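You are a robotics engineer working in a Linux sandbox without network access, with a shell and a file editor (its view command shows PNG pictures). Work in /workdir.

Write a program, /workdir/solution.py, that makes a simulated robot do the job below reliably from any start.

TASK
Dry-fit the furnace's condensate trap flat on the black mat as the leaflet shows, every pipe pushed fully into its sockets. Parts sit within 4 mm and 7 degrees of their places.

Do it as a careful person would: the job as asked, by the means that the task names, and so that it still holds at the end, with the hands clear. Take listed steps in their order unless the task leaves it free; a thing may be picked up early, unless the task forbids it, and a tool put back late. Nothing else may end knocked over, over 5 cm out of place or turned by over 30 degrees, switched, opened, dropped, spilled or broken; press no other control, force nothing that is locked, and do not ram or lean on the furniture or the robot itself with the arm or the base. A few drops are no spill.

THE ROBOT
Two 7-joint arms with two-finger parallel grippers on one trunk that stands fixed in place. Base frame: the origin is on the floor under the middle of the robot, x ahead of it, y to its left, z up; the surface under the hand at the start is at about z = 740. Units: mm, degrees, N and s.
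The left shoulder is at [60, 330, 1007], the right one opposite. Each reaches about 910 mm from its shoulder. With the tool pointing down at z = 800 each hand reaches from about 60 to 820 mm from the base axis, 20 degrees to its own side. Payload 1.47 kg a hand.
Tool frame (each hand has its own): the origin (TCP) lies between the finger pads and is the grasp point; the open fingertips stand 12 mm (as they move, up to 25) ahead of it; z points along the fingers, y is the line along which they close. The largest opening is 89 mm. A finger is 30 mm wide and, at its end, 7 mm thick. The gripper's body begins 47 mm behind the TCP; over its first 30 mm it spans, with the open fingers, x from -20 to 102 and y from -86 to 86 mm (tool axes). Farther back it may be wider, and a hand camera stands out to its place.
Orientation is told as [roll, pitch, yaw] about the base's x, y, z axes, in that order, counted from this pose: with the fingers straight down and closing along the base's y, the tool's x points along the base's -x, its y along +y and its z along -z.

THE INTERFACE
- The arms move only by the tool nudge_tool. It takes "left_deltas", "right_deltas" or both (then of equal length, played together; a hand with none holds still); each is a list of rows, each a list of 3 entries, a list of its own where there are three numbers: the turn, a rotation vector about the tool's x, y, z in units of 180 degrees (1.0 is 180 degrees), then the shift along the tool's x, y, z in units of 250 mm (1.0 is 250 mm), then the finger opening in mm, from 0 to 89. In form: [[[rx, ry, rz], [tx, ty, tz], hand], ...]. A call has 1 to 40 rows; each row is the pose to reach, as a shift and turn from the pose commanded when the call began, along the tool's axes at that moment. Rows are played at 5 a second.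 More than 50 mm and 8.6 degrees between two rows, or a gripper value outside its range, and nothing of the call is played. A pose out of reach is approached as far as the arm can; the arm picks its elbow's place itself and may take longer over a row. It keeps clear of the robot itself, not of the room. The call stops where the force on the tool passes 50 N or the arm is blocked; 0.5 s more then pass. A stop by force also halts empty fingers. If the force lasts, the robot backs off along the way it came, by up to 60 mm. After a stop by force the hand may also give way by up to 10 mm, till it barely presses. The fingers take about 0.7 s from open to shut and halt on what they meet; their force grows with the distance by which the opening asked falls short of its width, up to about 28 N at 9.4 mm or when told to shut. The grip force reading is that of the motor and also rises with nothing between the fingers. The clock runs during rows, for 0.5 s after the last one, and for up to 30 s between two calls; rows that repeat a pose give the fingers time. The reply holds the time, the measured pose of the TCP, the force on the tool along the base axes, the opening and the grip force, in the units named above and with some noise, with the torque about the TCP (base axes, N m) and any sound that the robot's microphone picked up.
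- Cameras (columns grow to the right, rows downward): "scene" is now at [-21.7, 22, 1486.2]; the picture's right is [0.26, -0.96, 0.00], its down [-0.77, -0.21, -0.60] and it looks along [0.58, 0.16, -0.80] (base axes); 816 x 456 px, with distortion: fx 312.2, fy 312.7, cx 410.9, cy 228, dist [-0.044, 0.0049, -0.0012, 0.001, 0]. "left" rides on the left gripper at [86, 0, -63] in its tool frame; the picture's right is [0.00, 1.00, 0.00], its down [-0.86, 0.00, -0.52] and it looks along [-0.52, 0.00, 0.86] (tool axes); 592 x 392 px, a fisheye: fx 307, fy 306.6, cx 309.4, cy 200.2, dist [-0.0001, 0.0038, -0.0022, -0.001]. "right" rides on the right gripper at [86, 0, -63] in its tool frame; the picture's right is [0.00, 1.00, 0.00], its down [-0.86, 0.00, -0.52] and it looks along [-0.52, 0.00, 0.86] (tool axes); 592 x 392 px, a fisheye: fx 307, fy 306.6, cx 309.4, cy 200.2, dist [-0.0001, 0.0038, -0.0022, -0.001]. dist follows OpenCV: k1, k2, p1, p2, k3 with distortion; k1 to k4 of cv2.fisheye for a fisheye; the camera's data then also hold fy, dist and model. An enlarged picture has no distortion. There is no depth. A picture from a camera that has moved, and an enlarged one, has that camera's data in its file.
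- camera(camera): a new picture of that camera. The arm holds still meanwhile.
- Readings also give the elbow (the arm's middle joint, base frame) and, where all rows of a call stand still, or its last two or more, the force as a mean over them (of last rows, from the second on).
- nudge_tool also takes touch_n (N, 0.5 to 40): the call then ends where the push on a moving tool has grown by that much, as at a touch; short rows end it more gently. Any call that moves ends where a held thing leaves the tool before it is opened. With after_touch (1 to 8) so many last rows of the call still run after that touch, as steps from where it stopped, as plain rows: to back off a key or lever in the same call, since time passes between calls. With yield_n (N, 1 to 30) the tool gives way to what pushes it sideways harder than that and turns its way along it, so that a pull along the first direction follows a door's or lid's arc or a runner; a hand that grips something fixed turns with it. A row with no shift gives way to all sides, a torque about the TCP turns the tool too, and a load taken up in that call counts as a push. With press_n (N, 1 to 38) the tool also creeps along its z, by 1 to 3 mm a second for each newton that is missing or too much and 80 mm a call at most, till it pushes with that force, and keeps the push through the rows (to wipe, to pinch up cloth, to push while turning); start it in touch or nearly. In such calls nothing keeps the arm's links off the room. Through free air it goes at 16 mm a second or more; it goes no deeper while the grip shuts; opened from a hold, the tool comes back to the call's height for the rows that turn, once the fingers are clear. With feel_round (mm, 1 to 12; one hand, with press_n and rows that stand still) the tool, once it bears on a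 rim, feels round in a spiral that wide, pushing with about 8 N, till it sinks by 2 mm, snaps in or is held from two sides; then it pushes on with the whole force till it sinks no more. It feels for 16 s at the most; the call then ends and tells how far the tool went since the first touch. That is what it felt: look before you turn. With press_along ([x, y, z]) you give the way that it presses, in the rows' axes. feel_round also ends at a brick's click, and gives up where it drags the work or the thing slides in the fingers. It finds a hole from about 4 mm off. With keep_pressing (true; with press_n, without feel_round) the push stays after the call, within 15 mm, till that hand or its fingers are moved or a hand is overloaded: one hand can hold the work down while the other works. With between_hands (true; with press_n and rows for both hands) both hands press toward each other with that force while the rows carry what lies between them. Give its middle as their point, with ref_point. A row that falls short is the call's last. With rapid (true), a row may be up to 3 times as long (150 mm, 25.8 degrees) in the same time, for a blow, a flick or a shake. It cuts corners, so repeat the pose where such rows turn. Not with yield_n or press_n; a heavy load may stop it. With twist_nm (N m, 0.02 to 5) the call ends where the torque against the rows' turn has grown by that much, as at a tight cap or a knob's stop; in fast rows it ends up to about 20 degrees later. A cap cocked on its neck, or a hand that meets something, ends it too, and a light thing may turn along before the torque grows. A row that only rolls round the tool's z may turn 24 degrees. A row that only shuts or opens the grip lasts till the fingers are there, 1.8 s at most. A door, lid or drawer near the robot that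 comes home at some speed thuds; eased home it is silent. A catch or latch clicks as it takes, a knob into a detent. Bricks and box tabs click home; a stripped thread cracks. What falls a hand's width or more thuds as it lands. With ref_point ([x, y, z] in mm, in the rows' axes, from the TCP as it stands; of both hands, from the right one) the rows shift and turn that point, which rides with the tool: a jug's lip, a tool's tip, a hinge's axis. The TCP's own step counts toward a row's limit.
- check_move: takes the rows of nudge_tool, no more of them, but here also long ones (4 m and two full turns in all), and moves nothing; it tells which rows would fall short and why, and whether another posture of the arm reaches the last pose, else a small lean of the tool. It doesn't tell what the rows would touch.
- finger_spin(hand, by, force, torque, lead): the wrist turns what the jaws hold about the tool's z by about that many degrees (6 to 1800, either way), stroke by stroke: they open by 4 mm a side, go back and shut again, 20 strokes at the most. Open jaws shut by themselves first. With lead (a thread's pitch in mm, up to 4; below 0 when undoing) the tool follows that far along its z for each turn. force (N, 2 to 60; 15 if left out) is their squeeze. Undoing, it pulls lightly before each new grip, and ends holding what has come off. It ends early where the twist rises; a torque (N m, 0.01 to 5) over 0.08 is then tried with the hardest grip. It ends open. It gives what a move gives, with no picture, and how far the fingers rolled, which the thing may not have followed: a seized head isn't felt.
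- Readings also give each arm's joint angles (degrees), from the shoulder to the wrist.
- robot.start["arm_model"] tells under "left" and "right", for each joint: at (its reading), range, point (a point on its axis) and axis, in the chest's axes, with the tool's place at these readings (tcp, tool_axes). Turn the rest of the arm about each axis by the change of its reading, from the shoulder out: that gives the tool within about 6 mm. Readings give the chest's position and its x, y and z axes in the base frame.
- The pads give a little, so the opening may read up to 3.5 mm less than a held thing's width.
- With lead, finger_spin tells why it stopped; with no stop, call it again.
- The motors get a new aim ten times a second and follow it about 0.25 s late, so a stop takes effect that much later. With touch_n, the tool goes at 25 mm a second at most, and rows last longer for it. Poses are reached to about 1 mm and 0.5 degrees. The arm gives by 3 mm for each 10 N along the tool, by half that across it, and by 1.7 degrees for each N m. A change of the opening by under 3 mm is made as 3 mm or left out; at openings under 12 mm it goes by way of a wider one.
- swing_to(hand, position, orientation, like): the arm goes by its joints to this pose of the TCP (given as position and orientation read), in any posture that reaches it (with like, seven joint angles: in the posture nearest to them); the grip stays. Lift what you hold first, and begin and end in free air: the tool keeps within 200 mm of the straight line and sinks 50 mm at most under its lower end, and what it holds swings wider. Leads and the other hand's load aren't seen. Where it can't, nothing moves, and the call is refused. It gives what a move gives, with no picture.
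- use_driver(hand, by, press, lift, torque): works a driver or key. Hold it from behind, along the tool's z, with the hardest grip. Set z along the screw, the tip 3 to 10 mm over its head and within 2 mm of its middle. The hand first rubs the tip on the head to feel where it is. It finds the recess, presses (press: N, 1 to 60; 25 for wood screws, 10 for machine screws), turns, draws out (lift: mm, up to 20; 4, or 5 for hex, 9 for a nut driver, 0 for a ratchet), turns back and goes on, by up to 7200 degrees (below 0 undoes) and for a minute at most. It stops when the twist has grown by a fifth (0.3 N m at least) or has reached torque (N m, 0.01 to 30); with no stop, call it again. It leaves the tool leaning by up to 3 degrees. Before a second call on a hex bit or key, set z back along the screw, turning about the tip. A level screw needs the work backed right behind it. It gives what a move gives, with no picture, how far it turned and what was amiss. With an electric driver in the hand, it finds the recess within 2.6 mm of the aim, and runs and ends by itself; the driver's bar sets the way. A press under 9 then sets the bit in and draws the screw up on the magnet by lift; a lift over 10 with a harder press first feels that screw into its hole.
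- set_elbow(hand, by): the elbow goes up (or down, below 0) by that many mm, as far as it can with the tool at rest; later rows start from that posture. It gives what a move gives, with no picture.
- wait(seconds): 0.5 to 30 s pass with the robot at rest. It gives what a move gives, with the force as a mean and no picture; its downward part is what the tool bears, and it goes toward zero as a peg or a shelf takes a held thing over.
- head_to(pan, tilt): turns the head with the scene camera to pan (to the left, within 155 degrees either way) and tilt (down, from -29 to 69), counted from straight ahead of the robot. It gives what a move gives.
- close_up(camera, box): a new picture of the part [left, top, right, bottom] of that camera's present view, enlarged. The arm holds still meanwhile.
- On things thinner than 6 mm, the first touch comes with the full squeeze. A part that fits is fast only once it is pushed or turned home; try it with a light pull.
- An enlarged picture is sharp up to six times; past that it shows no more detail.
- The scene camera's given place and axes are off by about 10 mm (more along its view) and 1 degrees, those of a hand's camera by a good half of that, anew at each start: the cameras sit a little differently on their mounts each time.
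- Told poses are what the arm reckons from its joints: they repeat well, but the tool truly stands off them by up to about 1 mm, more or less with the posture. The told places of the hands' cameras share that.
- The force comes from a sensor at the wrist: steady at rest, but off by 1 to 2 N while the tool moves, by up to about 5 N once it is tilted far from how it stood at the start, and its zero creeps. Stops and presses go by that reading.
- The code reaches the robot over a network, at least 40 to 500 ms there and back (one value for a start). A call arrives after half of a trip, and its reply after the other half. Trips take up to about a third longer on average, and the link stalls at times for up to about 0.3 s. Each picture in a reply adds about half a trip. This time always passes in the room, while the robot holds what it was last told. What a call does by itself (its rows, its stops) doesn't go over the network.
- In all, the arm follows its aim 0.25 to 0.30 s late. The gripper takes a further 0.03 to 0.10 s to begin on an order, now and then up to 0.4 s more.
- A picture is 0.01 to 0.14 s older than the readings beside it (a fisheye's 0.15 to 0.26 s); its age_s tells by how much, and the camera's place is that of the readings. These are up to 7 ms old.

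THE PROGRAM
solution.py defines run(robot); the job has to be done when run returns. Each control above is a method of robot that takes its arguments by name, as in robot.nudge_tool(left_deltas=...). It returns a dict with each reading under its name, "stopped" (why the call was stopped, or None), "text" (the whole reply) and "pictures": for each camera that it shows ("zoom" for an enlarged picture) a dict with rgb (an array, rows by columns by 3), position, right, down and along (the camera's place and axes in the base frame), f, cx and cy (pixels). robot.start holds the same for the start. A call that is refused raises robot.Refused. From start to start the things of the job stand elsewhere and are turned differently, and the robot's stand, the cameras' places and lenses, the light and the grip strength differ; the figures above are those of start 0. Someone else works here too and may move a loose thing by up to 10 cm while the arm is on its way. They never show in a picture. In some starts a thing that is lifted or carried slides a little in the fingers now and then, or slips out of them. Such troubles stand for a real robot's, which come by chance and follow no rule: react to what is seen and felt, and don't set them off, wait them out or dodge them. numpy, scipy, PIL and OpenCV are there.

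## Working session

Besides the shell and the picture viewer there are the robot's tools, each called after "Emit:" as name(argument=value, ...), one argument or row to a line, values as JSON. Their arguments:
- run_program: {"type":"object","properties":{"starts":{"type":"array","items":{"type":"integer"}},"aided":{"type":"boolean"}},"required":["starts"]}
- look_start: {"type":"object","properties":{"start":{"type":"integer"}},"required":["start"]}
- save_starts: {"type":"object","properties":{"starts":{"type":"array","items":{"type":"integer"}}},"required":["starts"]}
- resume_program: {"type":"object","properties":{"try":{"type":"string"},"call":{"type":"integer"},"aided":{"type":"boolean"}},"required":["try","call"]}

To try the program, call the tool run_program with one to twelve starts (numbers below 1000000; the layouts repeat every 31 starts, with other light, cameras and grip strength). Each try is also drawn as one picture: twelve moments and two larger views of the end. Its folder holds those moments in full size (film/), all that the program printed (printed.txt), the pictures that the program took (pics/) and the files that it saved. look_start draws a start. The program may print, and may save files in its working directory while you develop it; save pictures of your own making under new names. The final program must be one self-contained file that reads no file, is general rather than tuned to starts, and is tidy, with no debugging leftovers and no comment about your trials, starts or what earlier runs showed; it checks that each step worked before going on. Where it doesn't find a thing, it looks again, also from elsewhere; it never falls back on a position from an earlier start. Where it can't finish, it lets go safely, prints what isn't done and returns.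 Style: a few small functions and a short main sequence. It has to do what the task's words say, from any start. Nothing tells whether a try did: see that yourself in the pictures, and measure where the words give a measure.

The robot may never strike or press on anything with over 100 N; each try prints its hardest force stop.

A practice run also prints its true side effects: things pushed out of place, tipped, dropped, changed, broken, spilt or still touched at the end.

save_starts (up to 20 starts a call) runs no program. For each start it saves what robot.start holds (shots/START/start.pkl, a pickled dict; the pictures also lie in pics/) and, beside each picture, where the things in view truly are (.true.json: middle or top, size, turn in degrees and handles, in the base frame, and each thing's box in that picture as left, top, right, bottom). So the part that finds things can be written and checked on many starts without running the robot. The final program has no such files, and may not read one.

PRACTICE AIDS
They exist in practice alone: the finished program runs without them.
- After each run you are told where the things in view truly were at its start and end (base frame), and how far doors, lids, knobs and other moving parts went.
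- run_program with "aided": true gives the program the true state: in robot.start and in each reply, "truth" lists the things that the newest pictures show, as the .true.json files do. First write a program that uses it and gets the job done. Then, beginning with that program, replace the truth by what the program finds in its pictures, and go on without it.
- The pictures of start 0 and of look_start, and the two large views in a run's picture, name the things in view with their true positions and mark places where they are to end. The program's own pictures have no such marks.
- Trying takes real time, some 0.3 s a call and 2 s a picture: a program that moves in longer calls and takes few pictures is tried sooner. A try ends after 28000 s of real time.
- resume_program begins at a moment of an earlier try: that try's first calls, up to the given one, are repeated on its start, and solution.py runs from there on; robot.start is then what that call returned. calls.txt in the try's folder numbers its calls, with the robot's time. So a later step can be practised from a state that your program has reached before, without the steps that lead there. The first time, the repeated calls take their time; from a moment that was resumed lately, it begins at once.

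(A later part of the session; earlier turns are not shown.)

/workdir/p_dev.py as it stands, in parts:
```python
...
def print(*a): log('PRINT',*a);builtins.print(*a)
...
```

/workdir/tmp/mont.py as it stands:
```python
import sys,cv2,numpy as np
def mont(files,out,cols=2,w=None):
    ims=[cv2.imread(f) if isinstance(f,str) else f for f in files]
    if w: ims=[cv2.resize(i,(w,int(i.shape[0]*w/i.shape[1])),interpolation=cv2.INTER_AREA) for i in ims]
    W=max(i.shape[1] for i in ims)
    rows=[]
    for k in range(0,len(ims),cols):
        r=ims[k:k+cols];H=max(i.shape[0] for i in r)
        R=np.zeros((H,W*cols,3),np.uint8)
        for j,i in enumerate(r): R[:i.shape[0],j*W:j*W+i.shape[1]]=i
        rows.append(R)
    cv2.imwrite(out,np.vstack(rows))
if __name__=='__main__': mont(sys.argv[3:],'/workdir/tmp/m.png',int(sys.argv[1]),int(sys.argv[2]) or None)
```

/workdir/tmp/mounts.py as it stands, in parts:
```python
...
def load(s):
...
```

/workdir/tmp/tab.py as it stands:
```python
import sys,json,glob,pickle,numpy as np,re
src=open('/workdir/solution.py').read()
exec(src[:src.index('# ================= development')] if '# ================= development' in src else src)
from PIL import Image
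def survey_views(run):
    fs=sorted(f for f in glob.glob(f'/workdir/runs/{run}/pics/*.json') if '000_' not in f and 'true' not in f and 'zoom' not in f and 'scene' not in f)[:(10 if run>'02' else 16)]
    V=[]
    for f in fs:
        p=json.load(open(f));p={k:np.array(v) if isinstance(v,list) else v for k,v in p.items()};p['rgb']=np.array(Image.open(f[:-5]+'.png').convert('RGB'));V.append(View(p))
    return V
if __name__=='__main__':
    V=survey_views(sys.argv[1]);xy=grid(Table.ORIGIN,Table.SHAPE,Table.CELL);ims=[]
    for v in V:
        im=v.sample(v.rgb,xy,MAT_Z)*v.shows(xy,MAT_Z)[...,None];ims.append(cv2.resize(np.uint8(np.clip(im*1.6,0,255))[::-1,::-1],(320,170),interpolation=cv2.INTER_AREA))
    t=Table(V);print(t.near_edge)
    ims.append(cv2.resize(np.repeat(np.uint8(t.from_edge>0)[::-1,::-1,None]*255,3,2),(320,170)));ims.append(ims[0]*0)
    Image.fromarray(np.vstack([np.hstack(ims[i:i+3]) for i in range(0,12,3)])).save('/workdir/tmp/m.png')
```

```bash
cd /workdir && for s in 2 4 14; do echo == $s; grep -v "BRUSH\|UNCOVER" runs/025_start$s/log.txt | cut -c1-200 | grep -n -i "barb\|RIGHTED" | head -24; done
```

```text
== 2
2:[41 t154]  examine r barb [ 576.  -376.6  303.7]  s0.97 err[-0.3  0.4 -0.3] z757.0 tilt90
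3:[43 t157]   confirm r barb lean 0 slant 35 d [ 0.   0.4 -0.2] s0.96 m182 p0 err[-0.3  0.4 -0.3] z757.0 tilt90
4:[53 t174] DROP barb w 33 lean 0.0 v 116 at 29 tilt 70 z 756.0 off [-24.5  15. ] [('barb', 20, np.float64(0.99))]
19:[120 t336]  examine r barb [ 663.1 -223.1  275.8] pitch 20 s0.99 err[-9.9  5.4 62.8] z756.0 tilt70
20:[120 t336]  carry r barb w 33 [ 663.1 -223.1  774.6  455.8    0. ] -> [ 540.  -275.5  770.6  420.7   20. ]
21:[122 t344]   confirm r barb lean 0 slant 34 d [-0.6 -0.1  0.3] s1.00 m184 p20 err[-9.9  5.4 62.8] z756.0 tilt70
22:[139 t372]  examine r barb [ 533.4 -284.3  240.9] pitch 20 s0.96 err[-6.6 11.1 62.9] z756.0 tilt70
23:[139 t372] RIGHTED 20
24:[141 t375]   confirm r barb lean 0 slant 34 d [-0.1 -0.   0.4] s1.00 m182 p20 err[-6.6 11.1 62.9] z756.0 tilt70
25:[149 t389] DROP barb w 33 lean 20.0 v 76 at -63 tilt 0 z 764.0 off [ 10.5 -41. ] []
37:[195 t489]  examine r barb [ 541.5 -285.7  287.3] pitch 20 s0.95 err[-13.6   6.7  84.3] z756.0 tilt70
38:[195 t489] EXP trouble no way to move the barb
43:[298 t764]  examine r barb [ 541.1 -285.9  287.6] pitch 20 s0.96 err[-14.    6.4  84.6] z756.0 tilt70
44:[298 t764]  carry r barb w 33 [ 541.1 -285.9  774.6  467.6    0. ] -> [593.9  53.6 770.6 494.4  20. ]
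45:[300 t767]   confirm r barb lean 0 slant 34 d [-0.1  0.  -0.4] s1.00 m160 p20 err[-14.    6.4  84.6] z756.0 tilt70
52:[410 t1055]  examine r barb [ 541.7 -286.3  287.9] pitch 20 s0.97 err[-14.3   7.   84.9] z756.0 tilt70
53:[410 t1055]  carry r barb w 33 [ 541.7 -286.3  774.6  467.9    0. ] -> [ 565.9 -305.1  770.6  467.9   20. ]
54:[412 t1058]   confirm r barb lean 0 slant 33 d [-0.3  0.3  0.4] s0.97 m150 p20 err[-14.3   7.   84.9] z756.0 tilt70
55:[424 t1079]  examine r barb [ 569.3 -309.8  288.1]  s0.96 err[-15.1   8.5  90.1] z757.0 tilt90
56:[424 t1079]  carry r barb w 33 [ 569.3 -309.8  767.   468.1    0. ] -> [ 542.1 -286.   767.   467.8    0. ]
57:[426 t1082]   confirm r barb lean 0 slant 35 d [ 0.   0.1 -0.4] s0.94 m170 p0 err[-15.1   8.5  90.1] z757.0 tilt90
58:[438 t1104]  examine r barb [ 545.2 -285.1  287.6]  s1.00 err[-14.2   8.2  89.6] z757.0 tilt90
59:[438 t1104] RIGHTED 0
== 4
2:[42 t142]  examine r barb [ 446.2 -285.1  252.3]  s0.95 err[0.5 0.5 0.3] z757.0 tilt90
3:[44 t145]   confirm r barb lean 0 slant 35 d [-0.2 -0.4 -0.3] s0.95 m176 p0 err[0.5 0.5 0.3] z757.0 tilt90
5:[56 t161] DROP barb w 33 lean 0.0 v 60 at -137 tilt 70 z 756.0 off [ 32.5 -58. ] [('barb', 20, np.float64(0.94))]
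14:[81 t203] EXP trouble no way to move the barb
33:[481 t1068] EXP trouble no way to move the barb
38:[616 t1369] EXP trouble no way to move the barb
44:    part=bring(cell,part,[part.pose]);log('RIGHTED',examine(cell,cell.hands[1],part,0).pitch)
50:<run_path>.Trouble: no way to move the barb
== 14
2:[42 t143]  examine r barb [ 441.5 -319.   305.7]  s0.91 err[-0.4 -0.7 -0.3] z757.0 tilt90
3:[44 t146]   confirm r barb lean 0 slant 35 d [ 0.4 -0.5  0.1] s0.95 m182 p0 err[-0.4 -0.7 -0.3] z757.0 tilt90
4:[52 t159] DROP barb w 33 lean 0.0 v 48 at 142 tilt 90 z 757.0 off [-12. -21.] [('barb', 0, np.float64(1.0))]
13:[82 t212]  examine r barb [ 390.8 -139.4  254.1]  s0.97 err[ 14.3   8.3 -89.9] z757.0 tilt90
14:[84 t220]   confirm r barb lean 0 slant 35 d [ 0.1 -0.5  0.2] s0.88 m140 p0 err[ 14.3   8.3 -89.9] z757.0 tilt90
15:[92 t233] DROP barb w 33 lean 0.0 v 111 at -39 tilt 70 z 756.0 off [ 8. 19.] [('barb', 20, np.float64(0.99))]
27:[131 t300] EXP trouble no way to move the barb
32:[224 t524] EXP trouble no way to move the barb
38:    part=bring(cell,part,[part.pose]);log('RIGHTED',examine(cell,cell.hands[1],part,0).pitch)
44:<run_path>.Trouble: no way to move the barb
```

```bash
cd /workdir && awk '$1>=120 && $1<=139' runs/025_start2/trace.txt | cut -c1-150; echo; awk '$1>=410 && $1<=424' runs/025_start2/trace.txt | cut -c1-150; grep -n "reply" runs/025_start2/log.txt | head; ls runs/025_start2; cat tmp/show.py
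```

```text
120 camera
121 344.0 r 29 [662.9, -222.6, 820.3] [-0.4, -0.1, -84.4] F [0.2, 0.2, -0.2] M [-0.03, 0.04, 0.01] o 88.8 0.0 | [379.7, 419.5, 999.6] [0.0, -0.1, 180.
122 camera
123 346.1 r 1 [662.7, -223.2, 819.3] [0.2, -0.2, -84.4] F [0.1, 0.0, 0.0] M [0.0, 0.02, 0.0] o 44.8 0.1 | [379.7, 419.5, 999.6] [0.0, -0.2, 180.0] [0.
124 348.8 r 1 [663.8, -223.3, 774.3] [-0.1, 0.3, -84.1] F [0.4, 0.0, 0.1] M [-0.02, 0.06, 0.02] o 44.8 0.0 | [379.6, 419.5, 999.6] [0.0, -0.1, 180.0] 
125 350.3 r 3 [663.8, -223.5, 774.5] [0.0, 0.3, -84.2] F [0.2, 0.3, 0.0] M [-0.05, 0.02, 0.02] o 44.8 0.0 | [379.7, 419.5, 999.6] [0.0, -0.1, 180.0] [
126 351.8 r 3 [662.5, -223.2, 774.4] [0.0, 0.3, -84.2] F [0.0, 0.1, 0.1] M [-0.01, 0.01, 0.01] o 44.8 0.0 | [379.7, 419.5, 999.6] [0.0, -0.2, 180.0] [
127 353.2 r 3 [663.0, -223.0, 774.6] [-0.2, -0.2, -84.2] F [0.2, 0.0, 0.1] M [0.0, 0.03, 0.01] o 44.8 0.1 | [379.7, 419.5, 999.6] [0.0, -0.1, 180.0] [
128 354.7 r 2 [663.0, -222.9, 774.7] [-0.1, -0.2, -84.2] F [0.0, -0.1, 0.0] M [0.0, 0.01, 0.0] o 32.8 28.1 | [379.7, 419.5, 999.6] [0.0, -0.2, 180.0] 
129 356.1 r 3 [662.6, -223.2, 819.6] [-0.2, -0.2, -84.2] F [0.1, 0.1, -0.3] M [-0.03, 0.02, 0.0] o 32.8 27.4 | [379.7, 419.5, 999.6] [0.0, -0.2, 180.0
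130 357.6 r 3 [601.7, -249.5, 818.1] [0.5, -9.7, -101.4] F [-0.1, -0.4, -0.1] M [0.06, -0.01, 0.02] o 32.8 28.1 | [379.7, 419.5, 999.6] [0.0, -0.2, 18
131 359.2 r 3 [540.0, -275.2, 816.2] [-0.2, -20.0, -119.3] F [-0.6, -0.5, 0.0] M [0.08, -0.07, 0.02] o 32.8 28.3 | [379.7, 419.5, 999.6] [0.0, -0.2, 1
132 361.9 r 2 [540.2, -274.8, 771.3] [-0.3, -19.9, -119.2] F [-1.7, -1.2, 2.9] M [0.13, -0.1, 0.01] o 32.8 28.2 | [379.7, 419.5, 999.6] [0.0, -0.1, 18
133 363.4 r 3 [540.1, -274.6, 771.3] [0.4, -20.1, -119.4] F [-1.8, 0.4, 2.6] M [0.17, -0.09, 0.03] o 32.8 28.1 | [379.7, 419.6, 999.6] [0.0, -0.1, 180
134 364.9 r 3 [540.3, -274.9, 771.3] [-0.1, -20.0, -119.6] F [-1.1, 0.6, 2.6] M [0.18, -0.09, 0.02] o 32.8 27.9 | [379.7, 419.6, 999.6] [0.0, -0.1, 18
135 366.4 r 3 [540.4, -275.1, 771.3] [-0.1, -20.0, -119.6] F [-1.1, 0.7, 2.6] M [0.16, -0.11, 0.03] o 32.8 27.5 | [379.7, 419.6, 999.6] [0.0, -0.1, 18
136 367.8 r 2 [540.0, -276.5, 769.8] [-0.1, -20.0, -119.6] F [-0.6, -0.7, 0.0] M [0.1, -0.07, 0.01] o 45.2 0.0 | [379.7, 419.5, 999.6] [0.0, -0.1, 180
137 369.1 r 2 [539.5, -275.6, 815.2] [-0.1, -20.0, -119.0] F [-0.5, -1.1, -0.1] M [0.15, -0.07, 0.0] o 45.2 0.1 | [379.8, 419.5, 999.6] [0.0, -0.2, 18
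138 372.0 r 10 [517.2, -316.4, 854.0] [0.3, 14.9, -119.3] F [0.8, 0.6, -0.2] M [-0.1, 0.12, 0.03] o 88.8 0.0 | [379.8, 419.4, 999.6] [0.0, -0.1, 180.0
139 camera

410 camera
411 1058.0 r 7 [541.9, -286.8, 820.3] [-0.2, 0.2, -72.0] F [-0.2, 0.2, -0.1] M [-0.03, -0.04, 0.03] o 88.8 0.1 | [379.9, 419.8, 1001.5] [-0.1, 0.2, 17
412 camera
413 1060.2 r 1 [541.7, -286.1, 819.1] [0.2, 0.0, -72.0] F [0.1, 0.3, -0.1] M [-0.03, 0.0, 0.03] o 44.8 0.1 | [379.9, 419.8, 1001.5] [-0.1, 0.2, 179.8]
414 1062.8 r 1 [541.3, -286.2, 774.4] [0.2, 0.1, -71.9] F [0.1, 0.3, 0.0] M [-0.03, 0.01, 0.02] o 44.8 0.1 | [379.9, 419.9, 1001.4] [-0.1, 0.2, 179.8]
415 1064.4 r 2 [541.5, -286.2, 775.2] [0.2, 0.1, -71.9] F [0.1, 0.4, 0.1] M [-0.01, -0.02, 0.03] o 34.0 27.7 | [379.9, 419.8, 1001.5] [-0.1, 0.2, 179.
416 1065.8 r 3 [542.0, -286.7, 820.0] [0.1, 0.1, -72.5] F [0.0, 0.2, -0.4] M [-0.03, -0.01, 0.01] o 34.0 28.0 | [379.9, 419.8, 1001.5] [-0.1, 0.2, 179
417 1067.1 r 2 [554.1, -295.3, 816.9] [-0.4, -10.3, -72.0] F [-0.3, -0.3, -0.4] M [0.06, -0.04, 0.04] o 34.0 27.6 | [379.9, 419.8, 1001.5] [-0.1, 0.2,
418 1069.2 r 2 [564.8, -305.7, 815.9] [0.2, -20.0, -72.1] F [-0.5, -0.8, -0.3] M [0.11, -0.08, 0.06] o 34.0 27.8 | [379.9, 419.8, 1001.5] [-0.1, 0.2, 
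419 1071.8 r 1 [565.3, -305.5, 771.1] [0.2, -20.0, -72.2] F [-0.5, -0.7, 0.9] M [0.08, -0.12, 0.07] o 34.0 28.0 | [379.9, 419.8, 1001.5] [-0.1, 0.2, 1
420 1073.3 r 3 [566.0, -305.4, 771.1] [-0.2, -19.8, -72.0] F [-0.3, -0.6, 0.1] M [0.1, -0.07, 0.07] o 34.0 28.1 | [379.9, 419.8, 1001.5] [-0.1, 0.2, 1
421 1074.7 r 2 [566.0, -305.4, 771.2] [-0.2, -19.8, -72.0] F [-0.6, -0.7, -0.1] M [0.09, -0.09, 0.08] o 47.2 0.0 | [379.9, 419.8, 1001.5] [-0.1, 0.2, 
422 1076.0 r 2 [565.8, -304.8, 815.0] [-0.2, -19.8, -71.9] F [-0.4, -0.7, -0.3] M [0.1, -0.07, 0.04] o 47.2 0.0 | [379.9, 419.8, 1001.5] [-0.1, 0.2, 1
423 1078.8 r 10 [580.0, -349.3, 853.8] [0.1, 14.5, -72.2] F [0.2, 0.9, -0.1] M [-0.14, 0.04, 0.05] o 88.8 0.1 | [379.9, 419.9, 1001.5] [-0.1, 0.2, 179
424 camera
59:[308 t783]   reply: stopped in row 2 (right hand): the force on the tool changed by as much as was asked; the commanded pose now lies on the row's line, as far along as the tool got
calls.txt
film
film.png
log.txt
pics
printed.txt
solution.py
trace.txt
views.pkl
"""show.py RUN n[:x,y[,half]] ... : logged views (crop round a base-frame point)"""
import sys,pickle
sys.path.insert(0,'/workdir/tmp')
from tab import *
from mont import mont
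V={v['n']:v for v in pickle.load(open(f'/workdir/runs/{sys.argv[1]}/views.pkl','rb'))}
ims=[]
for a in sys.argv[2:]:
    n,*c=a.split(':');v=V[min(V,key=lambda k:abs(k-int(n)))];im=np.ascontiguousarray(v['picture']['rgb'][:,:,::-1])
    if c:
        c=list(map(float,c[0].split(',')));h=int(c[2]) if len(c)>2 else 100
        col,row=View(v['picture'],v['mounting']).pixels(np.array(c[:2]),AXIS_Z)
        im=cv2.resize(cv2.getRectSubPix(im,(2*h,2*h),(float(col),float(row))),(400,400),interpolation=cv2.INTER_CUBIC)
    cv2.putText(im,str(v['n']),(4,16),0,.6,(0,255,0),1);ims.append(im)
mont(ims,'/workdir/tmp/m.png',3 if ims[0].shape[1]==400 else 2)
```

```bash
cd /workdir && cat tmp/tab.py; cat build.sh; cat tmp/ed.py; python tmp/show.py 025_start4 56 68 81 616
```

```text
import sys,json,glob,pickle,numpy as np,re
src=open('/workdir/solution.py').read()
exec(src[:src.index('# ================= development')] if '# ================= development' in src else src)
from PIL import Image
def survey_views(run):
    fs=sorted(f for f in glob.glob(f'/workdir/runs/{run}/pics/*.json') if '000_' not in f and 'true' not in f and 'zoom' not in f and 'scene' not in f)[:(10 if run>'02' else 16)]
    V=[]
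    for f in fs:
        p=json.load(open(f));p={k:np.array(v) if isinstance(v,list) else v for k,v in p.items()};p['rgb']=np.array(Image.open(f[:-5]+'.png').convert('RGB'));V.append(View(p))
    return V
if __name__=='__main__':
    V=survey_views(sys.argv[1]);xy=grid(Table.ORIGIN,Table.SHAPE,Table.CELL);ims=[]
    for v in V:
        im=v.sample(v.rgb,xy,MAT_Z)*v.shows(xy,MAT_Z)[...,None];ims.append(cv2.resize(np.uint8(np.clip(im*1.6,0,255))[::-1,::-1],(320,170),interpolation=cv2.INTER_AREA))
    t=Table(V);print(t.near_edge)
    ims.append(cv2.resize(np.repeat(np.uint8(t.from_edge>0)[::-1,::-1,None]*255,3,2),(320,170)));ims.append(ims[0]*0)
    Image.fromarray(np.vstack([np.hstack(ims[i:i+3]) for i in range(0,12,3)])).save('/workdir/tmp/m.png')
#!/bin/sh
cd /workdir; cat p_geom.py p_vision.py p_arm.py p_plan.py p_job.py > solution.py
[ "$1" = dev ] && cat p_dev.py >> solution.py
[ -n "$2" ] && cat "$2" >> solution.py
python3 -m py_compile solution.py && wc -l solution.py
def sub(path, old, new, count=1):
    s=open(path).read()
    assert s.count(old)>=1, (path, old)
    open(path,'w').write(s.replace(old,new) if count==0 else s.replace(old,new,count))
def between(path, a, b, new):
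    s=open(path).read();i=s.index(a);j=s.index(b,i) if b else len(s)
    open(path,'w').write(s[:i]+new+s[j:])
```

View /workdir/tmp/m.png

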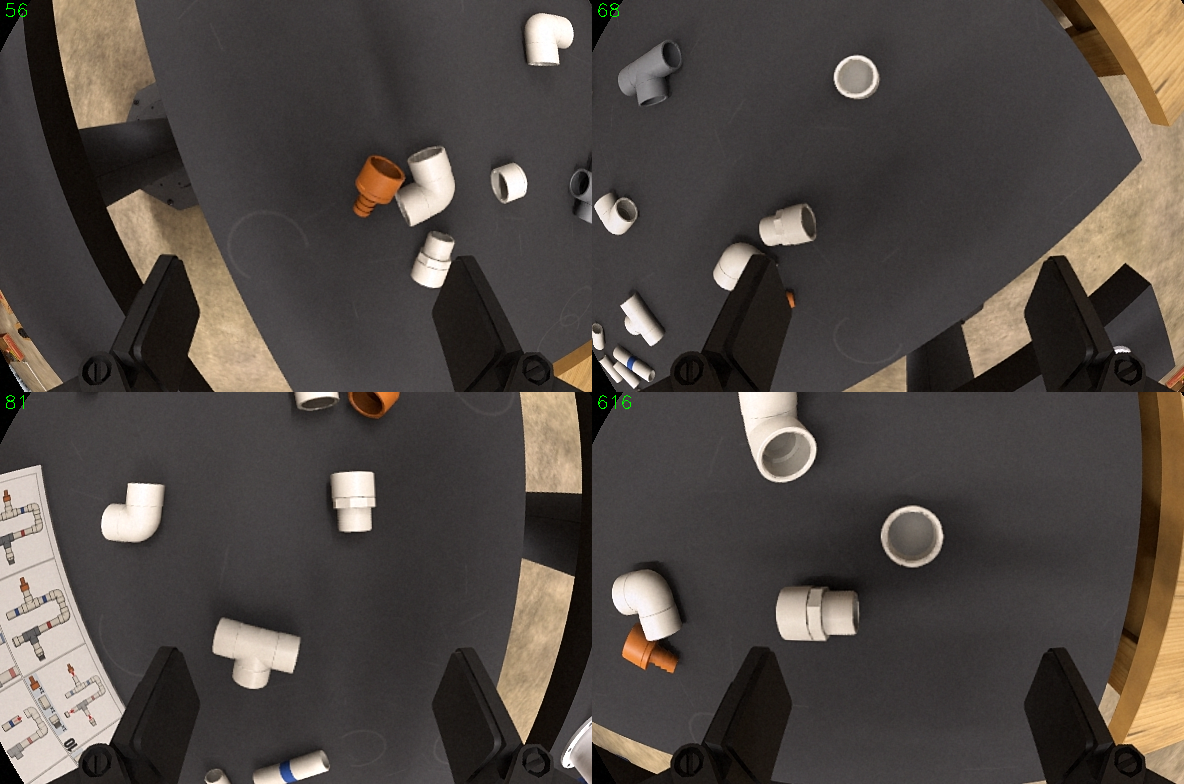

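```bash
cd /workdir && grep -v "confirm" runs/025_start4/log.txt | cut -c1-170 | awk '/BRUSH/{b++;next} /UNCOVER/{next} {if(b)print "   ("b" brushes)";b=0;print}' | sed -n 5,42p; python - <<'E'
import pickle
V=pickle.load(open('/workdir/runs/025_start4/views.pkl','rb'))
last=None
for v in V:
    for t in v['truth'] or []:
        if 'elbow' in t['name'] and t['centre'][2]!=757:
            s=(t['name'],t['centre'],t['tilt'],t['yaw'])
            if s!=last: print(v['n'],s)
            last=s
E
```

```text
[58 t166]  examine r cap [ 611.5 -158.5    1.3]  s0.89 err[-0.5  0.5  0.3] z757.0 tilt91
[68 t181] DROP cap w 33 lean 0.0 v 90 at -123 tilt 0 z 752.0 off [61.5 -4. ] []
[68 t181] MISSING cap
[70 t185]  examine r adapter [ 517.6 -217.8   62. ]  s0.95 err[0.5 0.5 0. ] z757.0 tilt90
[81 t203] DROP adapter w 33 lean 0.0 v 140 at -58 tilt 90 z 757.0 off [-31.5 -20. ] [('adapter', 0, np.float64(0.99))]
[81 t203] MISSING cap
[81 t203] EXP trouble no way to move the barb
[83 t211] SEARCH ()
   (10 brushes)
[179 t427]  found 13 loose 0 laid
[181 t432]  examine r elbow [686.4 -21.  259.4]  s1.00 err[ 0.3  0.8 -0.6] z757.0 tilt0
[188 t444]   reply: stopped in row 10 (right hand): the held thing left the tool; the commanded pose is now the measured one
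[188 t444] EXP trouble the right hand was stopped: stopped in row 10 (right hand): the held thing left the tool; the commanded pose is now the measured one
[190 t447] SEARCH ()
   (15 brushes)
[327 t742]  found 12 loose 0 laid
[327 t742] MISSING cap
[330 t748]  examine l white tee [591.   90.5  74.1]  s1.00 err[ 0.6 -1.2  0.1] z757.0 tilt0
[332 t750] EXP trouble the white tee has moved
[333 t753] SEARCH ()
   (15 brushes)
[468 t1043]  found 13 loose 0 laid
[468 t1043] MISSING cap
[470 t1047]  examine r adapter [506.4 -39.2  92.3]  s0.99 err[10.8 -8.8 90.3] z757.0 tilt90
[481 t1068] DROP adapter w 33 lean 0.0 v 73 at 143 tilt 90 z 757.0 off [ 14.5 -38. ] [('adapter', 0, np.float64(0.96))]
[481 t1068] EXP trouble no way to move the barb
[483 t1076] SEARCH ()
   (15 brushes)
[616 t1369]  found 13 loose 0 laid
[616 t1369] MISSING cap
[616 t1369] MISSING cap
[616 t1369] EXP trouble no way to move the barb
[617 t1374] SEARCH ()
   (15 brushes)
[750 t1670]  found 13 loose 0 laid
[750 t1670] MISSING cap
[750 t1670] Traceback (most recent call last):
  File "solution.py", line 1546, in run
214 ('trap elbow', [577.0, -265.0, 761.0], 61, -138.0)
224 ('trap elbow', [637.0, -264.0, 761.0], 61, -137.0)
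```

```bash
cd /workdir && python - <<'E'
import pickle
V=pickle.load(open('/workdir/runs/025_start4/views.pkl','rb'))
for v in V:
    if 200<v['n']<340:
        print(v['n'],[(t['centre'],t['tilt'],t['yaw'],t.get('size')) for t in v['truth'] or [] if 'elbow' in t['name']])
E
python tmp/show.py 025_start4 214:577,-265,60 224:637,-264,60 233:637,-264,60 616:637,-264,80
```

```text
214 [([577.0, -265.0, 761.0], 61, -138.0, [53.0, 53.0, 33.0]), ([526.0, -138.0, 757.0], 0, 98.0, [53.0, 53.0, 33.0])]
224 [([637.0, -264.0, 761.0], 61, -137.0, [53.0, 53.0, 33.0]), ([526.0, -138.0, 757.0], 0, 98.0, [53.0, 53.0, 33.0])]
230 [([637.0, -264.0, 761.0], 61, -137.0, [53.0, 53.0, 33.0]), ([526.0, -138.0, 757.0], 0, 98.0, [53.0, 53.0, 33.0])]
239 [([637.0, -264.0, 761.0], 61, -137.0, [53.0, 53.0, 33.0]), ([526.0, -138.0, 757.0], 0, 98.0, [53.0, 53.0, 33.0])]
245 [([637.0, -264.0, 761.0], 61, -137.0, [53.0, 53.0, 33.0]), ([526.0, -138.0, 757.0], 0, 98.0, [53.0, 53.0, 33.0])]
252 [([637.0, -264.0, 761.0], 61, -137.0, [53.0, 53.0, 33.0]), ([526.0, -138.0, 757.0], 0, 98.0, [53.0, 53.0, 33.0])]
254 [([637.0, -264.0, 761.0], 61, -137.0, [53.0, 53.0, 33.0]), ([526.0, -138.0, 757.0], 0, 98.0, [53.0, 53.0, 33.0])]
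260 [([637.0, -264.0, 761.0], 61, -137.0, [53.0, 53.0, 33.0]), ([526.0, -138.0, 757.0], 0, 98.0, [53.0, 53.0, 33.0])]
268 [([637.0, -264.0, 761.0], 61, -137.0, [53.0, 53.0, 33.0]), ([526.0, -138.0, 757.0], 0, 98.0, [53.0, 53.0, 33.0])]
274 [([637.0, -264.0, 761.0], 61, -137.0, [53.0, 53.0, 33.0]), ([526.0, -138.0, 757.0], 0, 98.0, [53.0, 53.0, 33.0])]
284 [([637.0, -264.0, 761.0], 61, -137.0, [53.0, 53.0, 33.0]), ([526.0, -138.0, 757.0], 0, 98.0, [53.0, 53.0, 33.0])]
291 [([637.0, -264.0, 761.0], 61, -137.0, [53.0, 53.0, 33.0]), ([526.0, -138.0, 757.0], 0, 98.0, [53.0, 53.0, 33.0])]
293 [([637.0, -264.0, 761.0], 61, -137.0, [53.0, 53.0, 33.0]), ([526.0, -138.0, 757.0], 0, 98.0, [53.0, 53.0, 33.0])]
301 [([637.0, -264.0, 761.0], 61, -137.0, [53.0, 53.0, 33.0]), ([526.0, -138.0, 757.0], 0, 98.0, [53.0, 53.0, 33.0])]
307 [([637.0, -264.0, 761.0], 61, -137.0, [53.0, 53.0, 33.0]), ([526.0, -138.0, 757.0], 0, 98.0, [53.0, 53.0, 33.0])]
314 [([637.0, -264.0, 761.0], 61, -137.0, [53.0, 53.0, 33.0]), ([526.0, -138.0, 757.0], 0, 98.0, [53.0, 53.0, 33.0])]
321 [([637.0, -264.0, 761.0], 61, -137.0, [53.0, 53.0, 33.0]), ([526.0, -138.0, 757.0], 0, 98.0, [53.0, 53.0, 33.0])]
327 [([637.0, -264.0, 761.0], 61, -137.0, [53.0, 53.0, 33.0]), ([526.0, -138.0, 757.0], 0, 98.0, [53.0, 53.0, 33.0])]
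330 [([637.0, -264.0, 761.0], 61, -137.0, [53.0, 53.0, 33.0]), ([526.0, -138.0, 757.0], 0, 98.0, [53.0, 53.0, 33.0])]
```

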